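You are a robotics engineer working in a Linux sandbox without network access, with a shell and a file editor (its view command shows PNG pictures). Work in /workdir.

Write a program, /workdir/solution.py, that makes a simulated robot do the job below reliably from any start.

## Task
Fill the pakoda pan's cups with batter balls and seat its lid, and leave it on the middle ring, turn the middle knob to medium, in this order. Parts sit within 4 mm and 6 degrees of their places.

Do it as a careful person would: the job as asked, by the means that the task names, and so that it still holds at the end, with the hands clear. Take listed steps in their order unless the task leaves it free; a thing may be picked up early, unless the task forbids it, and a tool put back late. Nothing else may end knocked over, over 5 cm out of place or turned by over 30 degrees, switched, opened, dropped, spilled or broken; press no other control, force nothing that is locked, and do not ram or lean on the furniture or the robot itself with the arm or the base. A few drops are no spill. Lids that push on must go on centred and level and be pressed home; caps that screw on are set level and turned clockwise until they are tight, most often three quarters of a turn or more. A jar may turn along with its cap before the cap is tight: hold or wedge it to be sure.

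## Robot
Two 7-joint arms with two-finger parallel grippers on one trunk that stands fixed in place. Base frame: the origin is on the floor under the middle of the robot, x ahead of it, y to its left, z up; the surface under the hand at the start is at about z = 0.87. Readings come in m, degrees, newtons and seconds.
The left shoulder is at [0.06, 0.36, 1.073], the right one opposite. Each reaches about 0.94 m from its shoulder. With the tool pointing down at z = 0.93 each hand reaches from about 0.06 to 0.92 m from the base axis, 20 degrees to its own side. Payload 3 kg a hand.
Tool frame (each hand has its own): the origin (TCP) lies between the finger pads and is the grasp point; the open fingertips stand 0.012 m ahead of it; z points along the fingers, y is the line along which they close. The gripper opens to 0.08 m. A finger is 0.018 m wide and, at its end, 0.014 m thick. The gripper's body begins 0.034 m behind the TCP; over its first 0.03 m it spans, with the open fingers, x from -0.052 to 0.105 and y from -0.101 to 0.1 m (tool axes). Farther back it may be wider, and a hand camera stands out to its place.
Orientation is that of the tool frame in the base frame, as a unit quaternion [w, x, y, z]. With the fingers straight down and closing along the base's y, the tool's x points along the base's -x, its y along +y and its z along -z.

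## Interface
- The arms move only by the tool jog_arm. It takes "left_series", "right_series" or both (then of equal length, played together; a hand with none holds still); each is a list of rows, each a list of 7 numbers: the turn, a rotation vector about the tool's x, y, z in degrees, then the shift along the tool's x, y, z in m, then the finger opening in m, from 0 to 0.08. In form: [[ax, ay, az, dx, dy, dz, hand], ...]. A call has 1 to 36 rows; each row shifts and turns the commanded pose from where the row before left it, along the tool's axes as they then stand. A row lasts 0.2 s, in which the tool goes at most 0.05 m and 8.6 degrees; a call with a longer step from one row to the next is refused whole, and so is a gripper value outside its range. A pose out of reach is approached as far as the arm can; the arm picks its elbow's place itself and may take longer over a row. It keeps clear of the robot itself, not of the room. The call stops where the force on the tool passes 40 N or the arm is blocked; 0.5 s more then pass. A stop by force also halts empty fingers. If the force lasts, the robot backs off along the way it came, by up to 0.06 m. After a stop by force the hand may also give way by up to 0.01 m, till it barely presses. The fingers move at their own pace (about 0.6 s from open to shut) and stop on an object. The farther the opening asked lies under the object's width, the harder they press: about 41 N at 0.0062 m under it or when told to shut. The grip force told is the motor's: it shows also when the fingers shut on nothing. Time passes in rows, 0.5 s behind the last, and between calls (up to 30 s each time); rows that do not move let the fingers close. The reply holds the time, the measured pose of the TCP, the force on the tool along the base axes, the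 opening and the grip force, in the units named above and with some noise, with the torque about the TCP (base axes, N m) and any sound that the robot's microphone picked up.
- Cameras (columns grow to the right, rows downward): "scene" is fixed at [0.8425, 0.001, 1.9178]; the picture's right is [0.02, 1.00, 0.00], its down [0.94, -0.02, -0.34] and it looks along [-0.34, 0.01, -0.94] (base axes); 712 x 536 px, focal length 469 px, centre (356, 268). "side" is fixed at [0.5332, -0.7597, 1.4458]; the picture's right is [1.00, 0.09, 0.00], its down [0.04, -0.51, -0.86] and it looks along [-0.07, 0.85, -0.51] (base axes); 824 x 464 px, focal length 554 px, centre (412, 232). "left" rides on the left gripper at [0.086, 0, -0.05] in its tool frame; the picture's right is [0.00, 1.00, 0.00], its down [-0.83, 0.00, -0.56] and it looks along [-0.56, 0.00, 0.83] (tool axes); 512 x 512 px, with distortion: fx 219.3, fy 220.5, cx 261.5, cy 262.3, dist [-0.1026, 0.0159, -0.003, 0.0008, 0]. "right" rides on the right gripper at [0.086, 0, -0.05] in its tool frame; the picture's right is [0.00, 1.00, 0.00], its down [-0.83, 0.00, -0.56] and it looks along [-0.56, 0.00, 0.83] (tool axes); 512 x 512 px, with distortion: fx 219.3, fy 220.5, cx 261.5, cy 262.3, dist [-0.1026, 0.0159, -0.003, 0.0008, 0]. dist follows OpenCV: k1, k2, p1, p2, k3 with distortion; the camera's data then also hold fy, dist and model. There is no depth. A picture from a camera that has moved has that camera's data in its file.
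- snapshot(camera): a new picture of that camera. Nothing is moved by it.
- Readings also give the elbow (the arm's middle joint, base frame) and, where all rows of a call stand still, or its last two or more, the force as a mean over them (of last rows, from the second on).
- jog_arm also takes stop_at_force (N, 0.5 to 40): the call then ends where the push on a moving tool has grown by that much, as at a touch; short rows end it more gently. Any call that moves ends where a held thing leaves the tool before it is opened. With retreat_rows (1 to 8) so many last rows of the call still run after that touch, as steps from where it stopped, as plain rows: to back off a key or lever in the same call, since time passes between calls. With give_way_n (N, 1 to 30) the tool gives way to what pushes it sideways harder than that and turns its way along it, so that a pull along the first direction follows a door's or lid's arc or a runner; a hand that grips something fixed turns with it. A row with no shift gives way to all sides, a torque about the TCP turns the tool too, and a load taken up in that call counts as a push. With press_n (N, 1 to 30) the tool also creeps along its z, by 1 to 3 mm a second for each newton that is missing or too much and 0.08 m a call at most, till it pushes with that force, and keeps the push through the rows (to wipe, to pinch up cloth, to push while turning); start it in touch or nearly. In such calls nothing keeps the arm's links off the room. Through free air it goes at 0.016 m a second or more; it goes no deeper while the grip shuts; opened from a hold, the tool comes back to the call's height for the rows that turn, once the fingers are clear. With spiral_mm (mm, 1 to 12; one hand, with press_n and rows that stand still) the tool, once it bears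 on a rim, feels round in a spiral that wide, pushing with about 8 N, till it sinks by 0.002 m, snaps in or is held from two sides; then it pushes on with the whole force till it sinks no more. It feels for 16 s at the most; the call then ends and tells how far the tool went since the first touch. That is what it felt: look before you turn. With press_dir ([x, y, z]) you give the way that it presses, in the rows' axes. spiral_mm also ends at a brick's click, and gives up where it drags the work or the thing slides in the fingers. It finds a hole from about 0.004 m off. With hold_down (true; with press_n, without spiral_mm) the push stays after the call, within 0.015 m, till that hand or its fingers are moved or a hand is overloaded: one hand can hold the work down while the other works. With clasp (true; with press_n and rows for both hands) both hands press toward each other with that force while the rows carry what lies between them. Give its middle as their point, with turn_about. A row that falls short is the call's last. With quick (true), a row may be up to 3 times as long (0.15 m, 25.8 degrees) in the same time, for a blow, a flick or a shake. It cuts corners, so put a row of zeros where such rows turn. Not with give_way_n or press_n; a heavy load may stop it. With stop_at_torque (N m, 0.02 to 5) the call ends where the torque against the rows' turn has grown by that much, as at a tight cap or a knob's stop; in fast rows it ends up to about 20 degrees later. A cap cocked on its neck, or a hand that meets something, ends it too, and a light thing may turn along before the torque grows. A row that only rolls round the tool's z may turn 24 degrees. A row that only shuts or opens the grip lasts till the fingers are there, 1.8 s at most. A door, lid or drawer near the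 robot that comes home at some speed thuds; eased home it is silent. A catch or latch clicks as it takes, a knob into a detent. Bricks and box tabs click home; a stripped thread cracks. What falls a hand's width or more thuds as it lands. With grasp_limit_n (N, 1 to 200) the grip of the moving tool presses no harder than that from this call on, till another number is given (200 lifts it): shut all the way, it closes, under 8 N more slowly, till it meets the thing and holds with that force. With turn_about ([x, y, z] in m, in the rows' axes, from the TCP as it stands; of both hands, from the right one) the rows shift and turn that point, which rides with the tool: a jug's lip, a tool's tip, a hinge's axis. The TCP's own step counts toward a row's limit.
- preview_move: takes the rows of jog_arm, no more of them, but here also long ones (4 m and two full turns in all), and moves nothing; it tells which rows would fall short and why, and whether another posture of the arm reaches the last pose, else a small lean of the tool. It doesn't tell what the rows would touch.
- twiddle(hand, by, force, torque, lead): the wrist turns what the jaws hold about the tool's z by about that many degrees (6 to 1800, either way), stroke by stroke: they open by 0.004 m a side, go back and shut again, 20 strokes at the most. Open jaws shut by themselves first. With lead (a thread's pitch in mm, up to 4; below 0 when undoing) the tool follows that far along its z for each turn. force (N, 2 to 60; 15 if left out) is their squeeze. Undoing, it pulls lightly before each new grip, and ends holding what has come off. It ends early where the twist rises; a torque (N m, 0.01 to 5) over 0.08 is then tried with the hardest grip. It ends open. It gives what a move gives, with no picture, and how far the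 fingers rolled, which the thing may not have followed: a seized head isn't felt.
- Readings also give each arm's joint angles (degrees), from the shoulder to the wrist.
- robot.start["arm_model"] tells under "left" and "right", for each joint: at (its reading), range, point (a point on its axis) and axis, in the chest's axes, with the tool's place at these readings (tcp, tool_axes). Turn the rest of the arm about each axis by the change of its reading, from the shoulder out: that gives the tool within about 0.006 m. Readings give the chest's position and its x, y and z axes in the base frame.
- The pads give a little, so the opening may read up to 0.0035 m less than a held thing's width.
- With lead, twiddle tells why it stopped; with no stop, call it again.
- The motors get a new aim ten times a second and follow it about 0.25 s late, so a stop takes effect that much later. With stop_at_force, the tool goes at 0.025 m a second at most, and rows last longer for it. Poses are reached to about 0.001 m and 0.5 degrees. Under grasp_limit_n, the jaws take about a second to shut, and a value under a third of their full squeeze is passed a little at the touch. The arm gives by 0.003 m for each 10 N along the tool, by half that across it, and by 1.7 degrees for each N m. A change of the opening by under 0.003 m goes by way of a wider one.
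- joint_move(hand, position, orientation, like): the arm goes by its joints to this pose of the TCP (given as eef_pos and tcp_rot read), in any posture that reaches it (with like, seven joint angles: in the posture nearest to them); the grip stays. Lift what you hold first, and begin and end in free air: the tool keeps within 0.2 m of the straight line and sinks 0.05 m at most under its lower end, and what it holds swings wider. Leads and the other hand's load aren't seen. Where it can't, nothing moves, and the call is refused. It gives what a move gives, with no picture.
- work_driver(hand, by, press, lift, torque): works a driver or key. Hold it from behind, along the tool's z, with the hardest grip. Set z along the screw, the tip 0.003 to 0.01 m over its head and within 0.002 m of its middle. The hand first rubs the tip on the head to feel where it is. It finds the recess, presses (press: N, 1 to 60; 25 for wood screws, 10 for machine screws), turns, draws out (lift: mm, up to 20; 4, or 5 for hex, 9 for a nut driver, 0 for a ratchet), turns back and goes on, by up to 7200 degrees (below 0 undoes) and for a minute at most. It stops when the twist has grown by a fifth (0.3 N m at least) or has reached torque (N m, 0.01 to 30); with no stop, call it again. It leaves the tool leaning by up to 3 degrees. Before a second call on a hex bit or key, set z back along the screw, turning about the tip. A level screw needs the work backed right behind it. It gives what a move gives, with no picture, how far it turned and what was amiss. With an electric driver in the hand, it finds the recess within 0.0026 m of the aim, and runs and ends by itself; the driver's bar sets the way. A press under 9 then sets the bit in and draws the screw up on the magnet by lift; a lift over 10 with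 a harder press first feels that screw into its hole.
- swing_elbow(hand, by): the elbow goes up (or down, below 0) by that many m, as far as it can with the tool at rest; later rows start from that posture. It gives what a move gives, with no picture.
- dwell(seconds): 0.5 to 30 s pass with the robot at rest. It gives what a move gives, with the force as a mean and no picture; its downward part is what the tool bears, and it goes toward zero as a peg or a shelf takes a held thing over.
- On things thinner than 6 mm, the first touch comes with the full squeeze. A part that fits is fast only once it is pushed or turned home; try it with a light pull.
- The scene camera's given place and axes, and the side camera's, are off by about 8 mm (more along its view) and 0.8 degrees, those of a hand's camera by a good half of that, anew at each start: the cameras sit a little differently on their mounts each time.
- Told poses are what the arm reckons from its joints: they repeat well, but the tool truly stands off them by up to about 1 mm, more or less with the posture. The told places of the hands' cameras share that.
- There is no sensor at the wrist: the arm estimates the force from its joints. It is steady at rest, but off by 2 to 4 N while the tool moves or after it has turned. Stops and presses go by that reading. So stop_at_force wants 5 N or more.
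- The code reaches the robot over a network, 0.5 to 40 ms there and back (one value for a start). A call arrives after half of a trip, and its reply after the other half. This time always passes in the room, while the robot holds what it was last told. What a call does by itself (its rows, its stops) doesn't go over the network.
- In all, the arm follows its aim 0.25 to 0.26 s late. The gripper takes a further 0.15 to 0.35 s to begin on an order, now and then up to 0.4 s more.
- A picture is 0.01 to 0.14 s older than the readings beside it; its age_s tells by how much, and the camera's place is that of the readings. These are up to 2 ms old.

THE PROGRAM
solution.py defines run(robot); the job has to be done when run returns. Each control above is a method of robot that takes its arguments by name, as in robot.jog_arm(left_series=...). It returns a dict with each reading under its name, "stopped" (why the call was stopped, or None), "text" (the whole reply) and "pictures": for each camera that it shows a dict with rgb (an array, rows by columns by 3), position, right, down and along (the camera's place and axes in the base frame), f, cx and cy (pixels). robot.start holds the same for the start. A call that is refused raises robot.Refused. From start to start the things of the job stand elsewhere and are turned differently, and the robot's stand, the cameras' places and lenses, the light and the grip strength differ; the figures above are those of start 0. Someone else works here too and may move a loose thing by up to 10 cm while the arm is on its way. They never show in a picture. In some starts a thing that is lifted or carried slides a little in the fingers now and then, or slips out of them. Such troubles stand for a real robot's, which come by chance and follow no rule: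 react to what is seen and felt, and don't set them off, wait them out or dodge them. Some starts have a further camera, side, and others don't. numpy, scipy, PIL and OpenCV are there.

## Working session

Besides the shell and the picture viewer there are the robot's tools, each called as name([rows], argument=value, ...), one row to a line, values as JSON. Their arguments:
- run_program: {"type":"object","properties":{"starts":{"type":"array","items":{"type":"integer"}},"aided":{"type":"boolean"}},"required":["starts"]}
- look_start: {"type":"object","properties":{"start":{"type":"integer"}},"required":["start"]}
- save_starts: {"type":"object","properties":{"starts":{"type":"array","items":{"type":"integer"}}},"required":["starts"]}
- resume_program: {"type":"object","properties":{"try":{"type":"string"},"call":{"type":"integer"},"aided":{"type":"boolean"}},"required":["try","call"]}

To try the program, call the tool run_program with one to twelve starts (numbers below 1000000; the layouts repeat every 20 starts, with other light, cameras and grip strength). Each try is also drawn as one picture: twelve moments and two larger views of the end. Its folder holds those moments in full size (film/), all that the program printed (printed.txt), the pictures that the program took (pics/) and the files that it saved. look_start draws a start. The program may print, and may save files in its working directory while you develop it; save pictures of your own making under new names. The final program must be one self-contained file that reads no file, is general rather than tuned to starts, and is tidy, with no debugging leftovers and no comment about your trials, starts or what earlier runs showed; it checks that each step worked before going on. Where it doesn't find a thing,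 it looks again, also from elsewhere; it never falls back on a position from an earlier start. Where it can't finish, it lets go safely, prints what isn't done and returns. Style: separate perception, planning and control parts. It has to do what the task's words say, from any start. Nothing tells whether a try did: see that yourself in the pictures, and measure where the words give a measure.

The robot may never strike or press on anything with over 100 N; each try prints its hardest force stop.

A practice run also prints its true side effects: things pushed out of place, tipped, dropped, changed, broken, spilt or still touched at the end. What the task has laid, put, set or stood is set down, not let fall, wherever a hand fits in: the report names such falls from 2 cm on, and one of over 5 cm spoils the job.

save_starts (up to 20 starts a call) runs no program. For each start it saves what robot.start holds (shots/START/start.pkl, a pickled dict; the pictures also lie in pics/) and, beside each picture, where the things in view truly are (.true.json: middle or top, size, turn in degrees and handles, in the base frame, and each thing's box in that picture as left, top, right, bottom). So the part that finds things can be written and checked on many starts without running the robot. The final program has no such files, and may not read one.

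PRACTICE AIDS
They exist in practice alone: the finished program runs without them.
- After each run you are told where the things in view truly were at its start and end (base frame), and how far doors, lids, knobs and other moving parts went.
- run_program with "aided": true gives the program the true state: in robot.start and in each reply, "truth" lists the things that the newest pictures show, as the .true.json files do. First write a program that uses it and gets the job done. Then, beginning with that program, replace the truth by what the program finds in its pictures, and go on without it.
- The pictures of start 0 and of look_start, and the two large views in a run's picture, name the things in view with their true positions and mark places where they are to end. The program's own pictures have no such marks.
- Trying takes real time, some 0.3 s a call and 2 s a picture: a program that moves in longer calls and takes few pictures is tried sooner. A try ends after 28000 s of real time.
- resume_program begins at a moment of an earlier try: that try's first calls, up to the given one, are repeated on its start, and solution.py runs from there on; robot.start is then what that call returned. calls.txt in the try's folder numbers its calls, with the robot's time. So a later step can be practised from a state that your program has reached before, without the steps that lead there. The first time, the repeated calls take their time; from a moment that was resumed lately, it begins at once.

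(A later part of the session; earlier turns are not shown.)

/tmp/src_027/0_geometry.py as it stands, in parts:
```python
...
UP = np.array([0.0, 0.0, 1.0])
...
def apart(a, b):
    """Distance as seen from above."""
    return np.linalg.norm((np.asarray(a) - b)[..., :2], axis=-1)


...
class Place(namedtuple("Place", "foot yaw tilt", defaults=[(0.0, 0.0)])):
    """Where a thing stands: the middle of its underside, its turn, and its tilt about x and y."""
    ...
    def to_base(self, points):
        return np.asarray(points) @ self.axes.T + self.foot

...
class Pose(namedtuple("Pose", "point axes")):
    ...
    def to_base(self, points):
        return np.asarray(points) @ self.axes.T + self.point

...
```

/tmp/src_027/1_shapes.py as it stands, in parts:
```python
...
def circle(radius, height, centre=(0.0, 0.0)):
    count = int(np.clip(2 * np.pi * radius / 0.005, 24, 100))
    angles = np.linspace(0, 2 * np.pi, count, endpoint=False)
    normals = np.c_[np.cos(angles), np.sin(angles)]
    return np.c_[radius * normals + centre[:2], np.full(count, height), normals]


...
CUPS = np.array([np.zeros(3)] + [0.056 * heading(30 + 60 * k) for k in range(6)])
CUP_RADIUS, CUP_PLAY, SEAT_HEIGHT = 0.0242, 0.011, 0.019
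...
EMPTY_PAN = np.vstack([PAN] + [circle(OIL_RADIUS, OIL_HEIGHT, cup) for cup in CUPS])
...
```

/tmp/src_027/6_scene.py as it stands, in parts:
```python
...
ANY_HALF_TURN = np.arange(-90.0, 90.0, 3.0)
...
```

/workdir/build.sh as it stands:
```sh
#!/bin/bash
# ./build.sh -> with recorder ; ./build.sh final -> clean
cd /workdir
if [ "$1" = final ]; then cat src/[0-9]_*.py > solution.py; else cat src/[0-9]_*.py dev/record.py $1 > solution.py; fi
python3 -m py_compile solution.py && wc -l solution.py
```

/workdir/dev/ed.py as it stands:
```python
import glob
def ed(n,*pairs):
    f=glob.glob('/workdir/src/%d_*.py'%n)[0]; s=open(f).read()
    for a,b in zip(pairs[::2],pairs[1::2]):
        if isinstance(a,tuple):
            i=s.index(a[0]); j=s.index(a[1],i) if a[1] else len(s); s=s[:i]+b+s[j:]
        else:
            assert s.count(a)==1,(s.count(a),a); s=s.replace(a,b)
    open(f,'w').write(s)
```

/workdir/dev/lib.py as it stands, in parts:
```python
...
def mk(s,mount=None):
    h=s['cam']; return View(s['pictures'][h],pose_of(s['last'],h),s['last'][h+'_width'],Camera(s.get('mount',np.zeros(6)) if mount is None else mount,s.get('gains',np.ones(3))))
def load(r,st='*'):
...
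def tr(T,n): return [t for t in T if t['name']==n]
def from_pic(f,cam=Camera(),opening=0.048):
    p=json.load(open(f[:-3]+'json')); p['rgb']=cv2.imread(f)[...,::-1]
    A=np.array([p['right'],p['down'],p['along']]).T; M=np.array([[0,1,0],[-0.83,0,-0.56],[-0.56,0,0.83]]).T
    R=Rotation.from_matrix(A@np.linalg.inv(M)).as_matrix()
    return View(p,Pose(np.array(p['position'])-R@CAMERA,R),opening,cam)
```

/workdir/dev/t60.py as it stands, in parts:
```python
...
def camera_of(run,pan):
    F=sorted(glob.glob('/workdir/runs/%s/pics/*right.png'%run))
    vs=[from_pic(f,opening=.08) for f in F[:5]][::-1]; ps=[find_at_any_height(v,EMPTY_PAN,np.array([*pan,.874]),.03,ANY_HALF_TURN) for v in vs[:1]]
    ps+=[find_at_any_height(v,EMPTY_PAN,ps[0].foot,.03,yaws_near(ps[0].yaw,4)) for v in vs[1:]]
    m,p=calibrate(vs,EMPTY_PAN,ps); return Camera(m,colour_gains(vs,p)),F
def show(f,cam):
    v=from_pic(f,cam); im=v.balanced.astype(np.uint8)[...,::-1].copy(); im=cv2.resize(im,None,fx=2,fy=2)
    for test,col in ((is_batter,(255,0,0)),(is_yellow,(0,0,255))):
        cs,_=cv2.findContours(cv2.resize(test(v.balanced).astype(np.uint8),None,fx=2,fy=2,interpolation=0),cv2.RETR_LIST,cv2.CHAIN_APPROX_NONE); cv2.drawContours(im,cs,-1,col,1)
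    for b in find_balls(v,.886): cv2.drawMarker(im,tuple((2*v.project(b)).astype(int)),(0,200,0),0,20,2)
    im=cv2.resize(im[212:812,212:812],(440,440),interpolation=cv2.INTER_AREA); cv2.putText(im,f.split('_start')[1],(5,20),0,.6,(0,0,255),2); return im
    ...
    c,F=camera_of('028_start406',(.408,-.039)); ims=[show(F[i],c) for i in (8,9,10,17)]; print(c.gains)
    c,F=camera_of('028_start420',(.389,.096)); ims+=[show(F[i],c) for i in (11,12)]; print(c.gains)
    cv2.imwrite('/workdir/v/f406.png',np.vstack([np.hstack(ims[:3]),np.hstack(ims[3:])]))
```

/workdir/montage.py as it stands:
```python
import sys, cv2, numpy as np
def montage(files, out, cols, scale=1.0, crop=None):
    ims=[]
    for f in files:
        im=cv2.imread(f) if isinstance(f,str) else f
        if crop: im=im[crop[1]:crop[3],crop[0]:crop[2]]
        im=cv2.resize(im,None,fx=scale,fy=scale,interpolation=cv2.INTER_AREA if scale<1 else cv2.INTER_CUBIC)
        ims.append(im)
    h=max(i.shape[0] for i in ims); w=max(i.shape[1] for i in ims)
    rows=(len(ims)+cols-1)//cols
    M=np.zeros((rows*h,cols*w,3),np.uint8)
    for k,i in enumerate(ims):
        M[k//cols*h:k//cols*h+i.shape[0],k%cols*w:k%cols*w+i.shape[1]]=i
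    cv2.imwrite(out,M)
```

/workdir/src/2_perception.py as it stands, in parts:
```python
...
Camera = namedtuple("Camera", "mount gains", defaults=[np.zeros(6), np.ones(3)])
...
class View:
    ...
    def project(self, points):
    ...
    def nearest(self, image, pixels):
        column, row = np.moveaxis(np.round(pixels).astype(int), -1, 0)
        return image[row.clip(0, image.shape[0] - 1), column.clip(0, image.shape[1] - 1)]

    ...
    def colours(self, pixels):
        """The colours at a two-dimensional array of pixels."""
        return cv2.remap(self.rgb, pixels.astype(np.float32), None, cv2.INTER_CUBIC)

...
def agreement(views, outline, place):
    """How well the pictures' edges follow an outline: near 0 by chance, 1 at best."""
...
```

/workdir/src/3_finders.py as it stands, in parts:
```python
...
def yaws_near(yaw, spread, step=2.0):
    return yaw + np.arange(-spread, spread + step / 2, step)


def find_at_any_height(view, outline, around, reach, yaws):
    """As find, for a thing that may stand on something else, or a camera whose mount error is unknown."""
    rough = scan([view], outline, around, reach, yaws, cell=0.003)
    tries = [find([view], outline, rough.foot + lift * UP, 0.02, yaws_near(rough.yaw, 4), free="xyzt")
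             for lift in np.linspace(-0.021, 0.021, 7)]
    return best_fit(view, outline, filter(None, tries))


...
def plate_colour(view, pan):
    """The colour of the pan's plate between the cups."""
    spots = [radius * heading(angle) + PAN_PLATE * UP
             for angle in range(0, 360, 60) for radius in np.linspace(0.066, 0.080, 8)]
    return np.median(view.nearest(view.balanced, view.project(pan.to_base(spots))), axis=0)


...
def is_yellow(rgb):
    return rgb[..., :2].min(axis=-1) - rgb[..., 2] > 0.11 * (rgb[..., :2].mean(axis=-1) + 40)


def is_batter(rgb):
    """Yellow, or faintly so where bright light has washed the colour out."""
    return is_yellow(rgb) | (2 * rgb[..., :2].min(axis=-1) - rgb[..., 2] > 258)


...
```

View /workdir/v/f406.png

```text
The path /workdir/v/f406.png does not exist. Please provide a valid path.
```

```bash
cd /workdir/dev; sed -i 's/np.array(\[\*pan,.874\]),.03,ANY/np.array([*pan,.874]),.15,ANY/' t60.py; python3 t60.py 2>&1 | tail -3
```

```text
    pixels = self.project(place.to_base(outline[:, :3]))
                          ^^^^^^^^^^^^^
AttributeError: 'NoneType' object has no attribute 'to_base'
```

View /workdir/v/f406.png

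```text
The path /workdir/v/f406.png does not exist. Please provide a valid path.
```

```bash
cd /workdir/dev; ls ../runs/028_start420/pics/*.png | head -22 | xargs -n1 basename | tr '\n' ' '; sed -i "s/c,F=camera_of('028_start420',(.389,.096));/c=Camera(); F=sorted(glob.glob('\/workdir\/runs\/028_start420\/pics\/*right.png'));/" t60.py; python3 t60.py 2>&1 | tail -3; python3 - <<'E'
from lib import *
F=sorted(glob.glob('/workdir/runs/028_start420/pics/*right.png'))
for f in F[:5]:
    v=from_pic(f,opening=.08)
    for yaws in (ANY_HALF_TURN,yaws_near(-87,4)):
        p=find_at_any_height(v,EMPTY_PAN,np.array([.389,.096,.874]),.03,yaws); print(p and (p.foot,round(p.yaw,1),round(agreement([v],EMPTY_PAN,p),2)),end=' | ')
    print()
E
```

```text
000_left.png 000_right.png 000_scene.png 000_side.png 003_left.png 006_left.png 008_left.png 011_left.png 013_left.png 016_left.png 020_right.png 022_right.png 025_right.png 027_right.png 030_right.png 033_right.png 035_right.png 038_right.png 040_right.png 042_right.png 048_right.png 055_right.png [1.0042 1.     1.034 ]
[1. 1. 1.]
None | None | 
(array([0.3913, 0.0977, 0.8691]), np.float64(-87.7), np.float64(0.8)) | (array([0.3913, 0.0977, 0.8691]), np.float64(-87.7), np.float64(0.8)) | 
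(array([0.3875, 0.0948, 0.8708]), np.float64(-87.7), np.float64(0.82)) | (array([0.3875, 0.0948, 0.8708]), np.float64(-87.7), np.float64(0.82)) | 
(array([0.3889, 0.0948, 0.8709]), np.float64(-87.7), np.float64(0.86)) | (array([0.3889, 0.0948, 0.8709]), np.float64(-87.7), np.float64(0.86)) | 
(array([0.3913, 0.0976, 0.871 ]), np.float64(-87.8), np.float64(0.8)) | (array([0.3913, 0.0976, 0.871 ]), np.float64(-87.8), np.float64(0.8)) | 
```

View /workdir/v/f406.png

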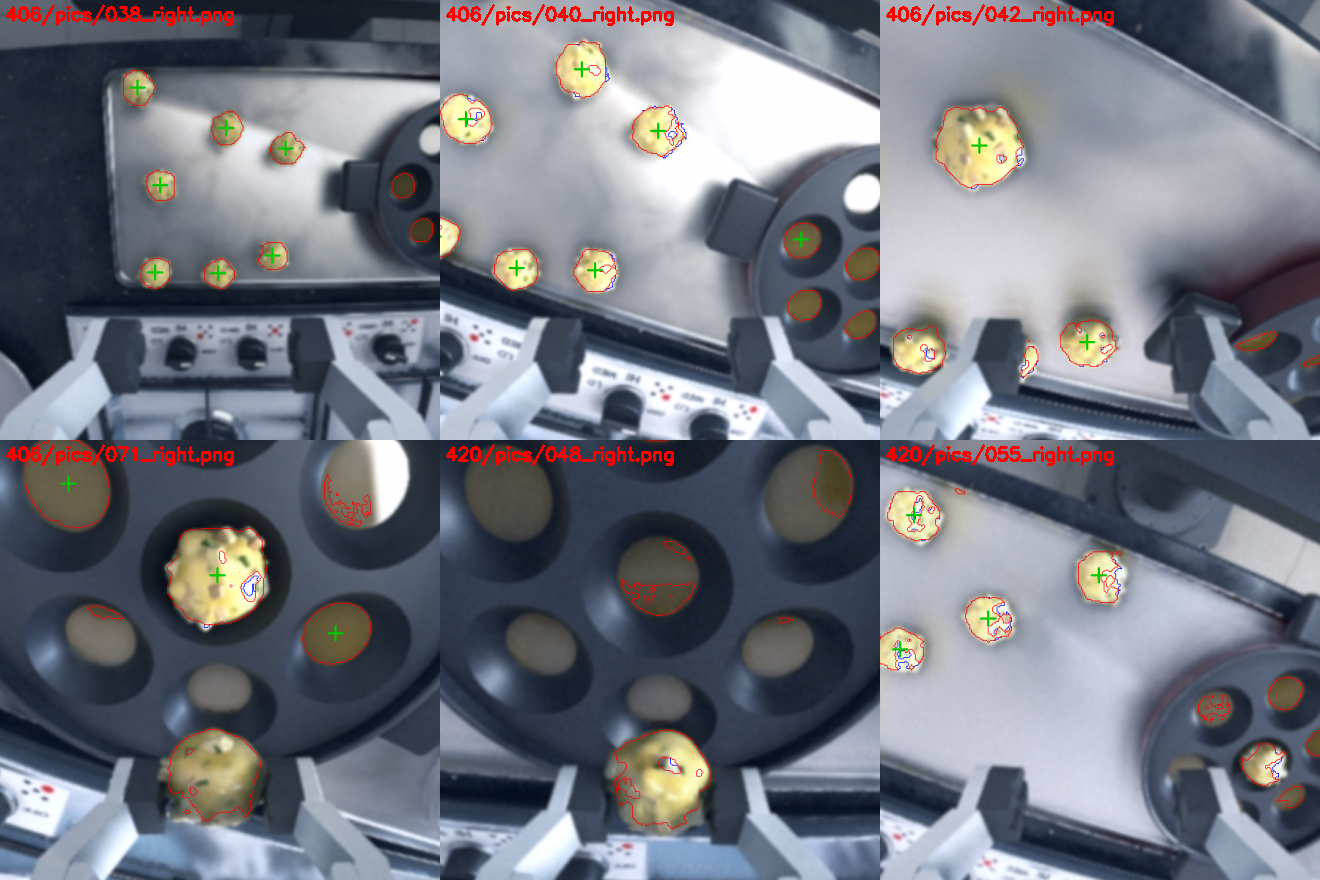

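```bash
cd /workdir/dev; python3 - <<'E'
from ed import ed
ed(3,'''    return (is_batter(colours) & (colours[:, 1] > 1.8 * plate_colour(view, pan)[1])).mean() > 0.55
''','''    bright = colours[:, 1] > 1.8 * plate_colour(view, pan)[1]
    return (bright & is_batter(colours)).mean() > 0.55 and (bright & is_yellow(colours)).mean() > 0.3
''')
E
cat > t61.py <<'E'
from t60 import *
D=[s for s in pickle.load(open('/tmp/ballshots.pkl','rb')) if 'look_into' in s['tag']]
disc=np.vstack([circle(r,0.006)[:,:3] for r in (0.004,0.008,0.011,0.014)])
np.set_printoptions(precision=2)
for g in (.7,1,1.15,1.3):
    R={True:[],False:[]}
    for s in D:
        v=mk(dict(s,pictures={'right':dict(s['pictures']['right'],rgb=np.clip(cv2.imdecode(s['pictures']['right']['rgb'],1)*float(g),0,255))}))
        t=tr(s['truth'],'pakoda pan')[0]; pan=Place(np.array(t['centre'])-0.014*UP,t['yaw']+90); T=np.array([b['centre'] for b in tr(s['truth'],'batter ball')])
        for c in pan.to_base(CUPS+SEAT_HEIGHT*UP):
            d=apart(T,c).min() if len(T) else 1
            if .005<d<.04: continue
            col=v.nearest(v.balanced,v.project(c+disc)); b=col[:,1]>1.8*plate_colour(v,pan)[1]
            R[d<.005].append([(b&is_batter(col)).mean(),(b&is_yellow(col)).mean(),b.mean()])
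    print(g,'filled min',np.min(R[True],0),'empty max',np.max(R[False],0),len(R[False]))
F=sorted(glob.glob('/workdir/runs/028_start420/pics/*right.png'))
cv2.imwrite('/workdir/v/f406.png',np.hstack([show(F[i],Camera()) for i in (13,14,15)]))
E
python3 t61.py
```

```text
0.7 filled min [0.64 0.64 0.77] empty max [0.  0.  0.5] 98
1 filled min [0.74 0.67 0.77] empty max [0.1 0.  0.5] 98
1.15 filled min [0.64 0.48 0.77] empty max [0.03 0.   0.5 ] 98
1.3 filled min [0.52 0.36 0.77] empty max [0.05 0.   0.5 ] 98
```

View /workdir/v/f406.png

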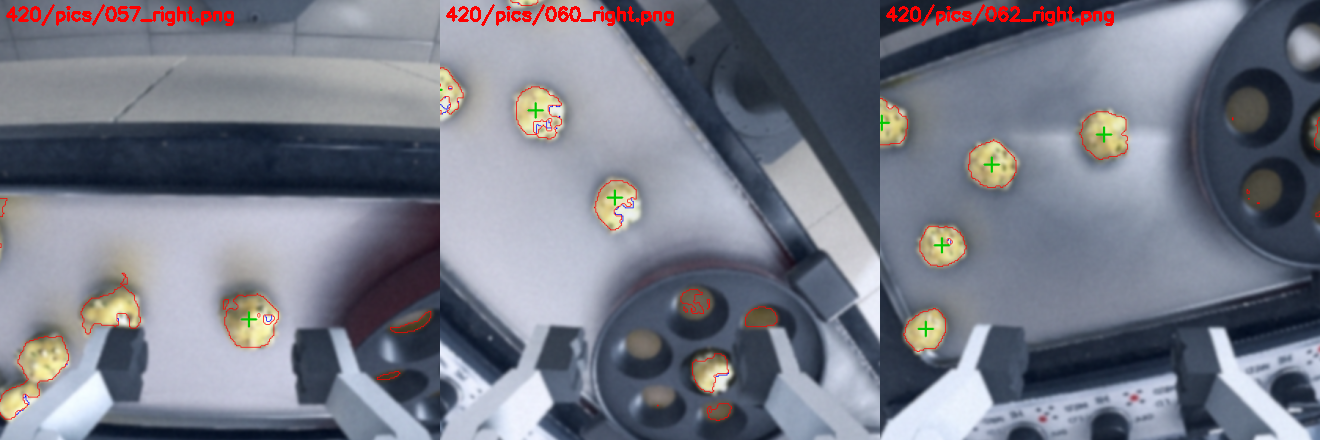

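```bash
cd /workdir/dev; python3 - <<'E'
from ed import ed
ed(3,'(bright & is_yellow(colours)).mean() > 0.3','(bright & is_yellow(colours)).mean() > 0.2')
E
cd ..; ./build.sh final; awk 'length>120' solution.py; grep -n "open(\|truth\|pickle\|print(" solution.py; sed -n '/^def is_yellow/,/^def find_balls/p' solution.py; cp solution.py /tmp/final_029.py
```

```text
1465 solution.py
1141:                    print(f"Not done: centring every ball (one lies {1000 * worst:.0f} mm off its cup's middle).")
1460:            print(f"Not done: {', '.join(name for name, _ in steps[index:])} ({reason}).")
1465:        print(f"Not done: taking the hands clear ({reason}).")
def is_yellow(rgb):
    return rgb[..., :2].min(axis=-1) - rgb[..., 2] > 0.11 * (rgb[..., :2].mean(axis=-1) + 40)


def is_batter(rgb):
    """Yellow, or faintly so where bright light has washed the colour out."""
    return is_yellow(rgb) | (2 * rgb[..., :2].min(axis=-1) - rgb[..., 2] > 258)


def round_blobs(view, mask, z):
    """Yields the misfit and the line of sight of each blob that would have a ball's size at about this height."""
    size = view.focal[0] * BALL_RADIUS / (view.eye[2] - z)
    brush = cv2.getStructuringElement(cv2.MORPH_ELLIPSE, (2 * int(0.2 * size) + 1,) * 2)
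    depth = ndimage.distance_transform_edt(ndimage.binary_fill_holes(ndimage.binary_closing(mask & view.clear, brush)))
    border = np.argwhere(depth == 1)[:, ::-1]
    while depth.max() > 0.4 * size:
        _, radius, _, middle = cv2.minMaxLoc(depth)
        cv2.circle(depth, middle, int(1.5 * radius) + 1, 0, cv2.FILLED)
        rim = view.rays(border[apart(border, middle) < 1.5 * radius + 1])
        axis = np.linalg.lstsq(rim, np.ones(len(rim)), rcond=None)[0]
        ray = axis / np.linalg.norm(axis)
        radii = np.linalg.norm(np.cross(rim, ray), axis=1) * (z - view.eye[2]) / ray[2] / BALL_RADIUS
        colours = view.nearest(view.balanced, middle + radius * level_grid(0.8, 0.1)[..., :2])
        if len(rim) > 3.5 * radius and 0.7 < radii.mean() < 1.35 and is_yellow(colours).mean() > 0.15:
            yield np.mean((radii - 1) ** 2), ray


def ball_rays(view, z):
    """The lines of sight to the balls. Glare may be part of a ball or of the steel beside it: the rounder fit wins."""
    blobs = [blob for test in (is_yellow, is_batter) for blob in round_blobs(view, test(view.balanced), z)]
    rays = []
    for _, ray in sorted(blobs, key=lambda blob: blob[0]):
        if all(np.linalg.norm(ray - other) > BALL_RADIUS * ray[2] / (z - view.eye[2]) for other in rays):
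            rays.append(ray)
    return np.reshape(rays, (-1, 3))


def find_balls(view, z):
```

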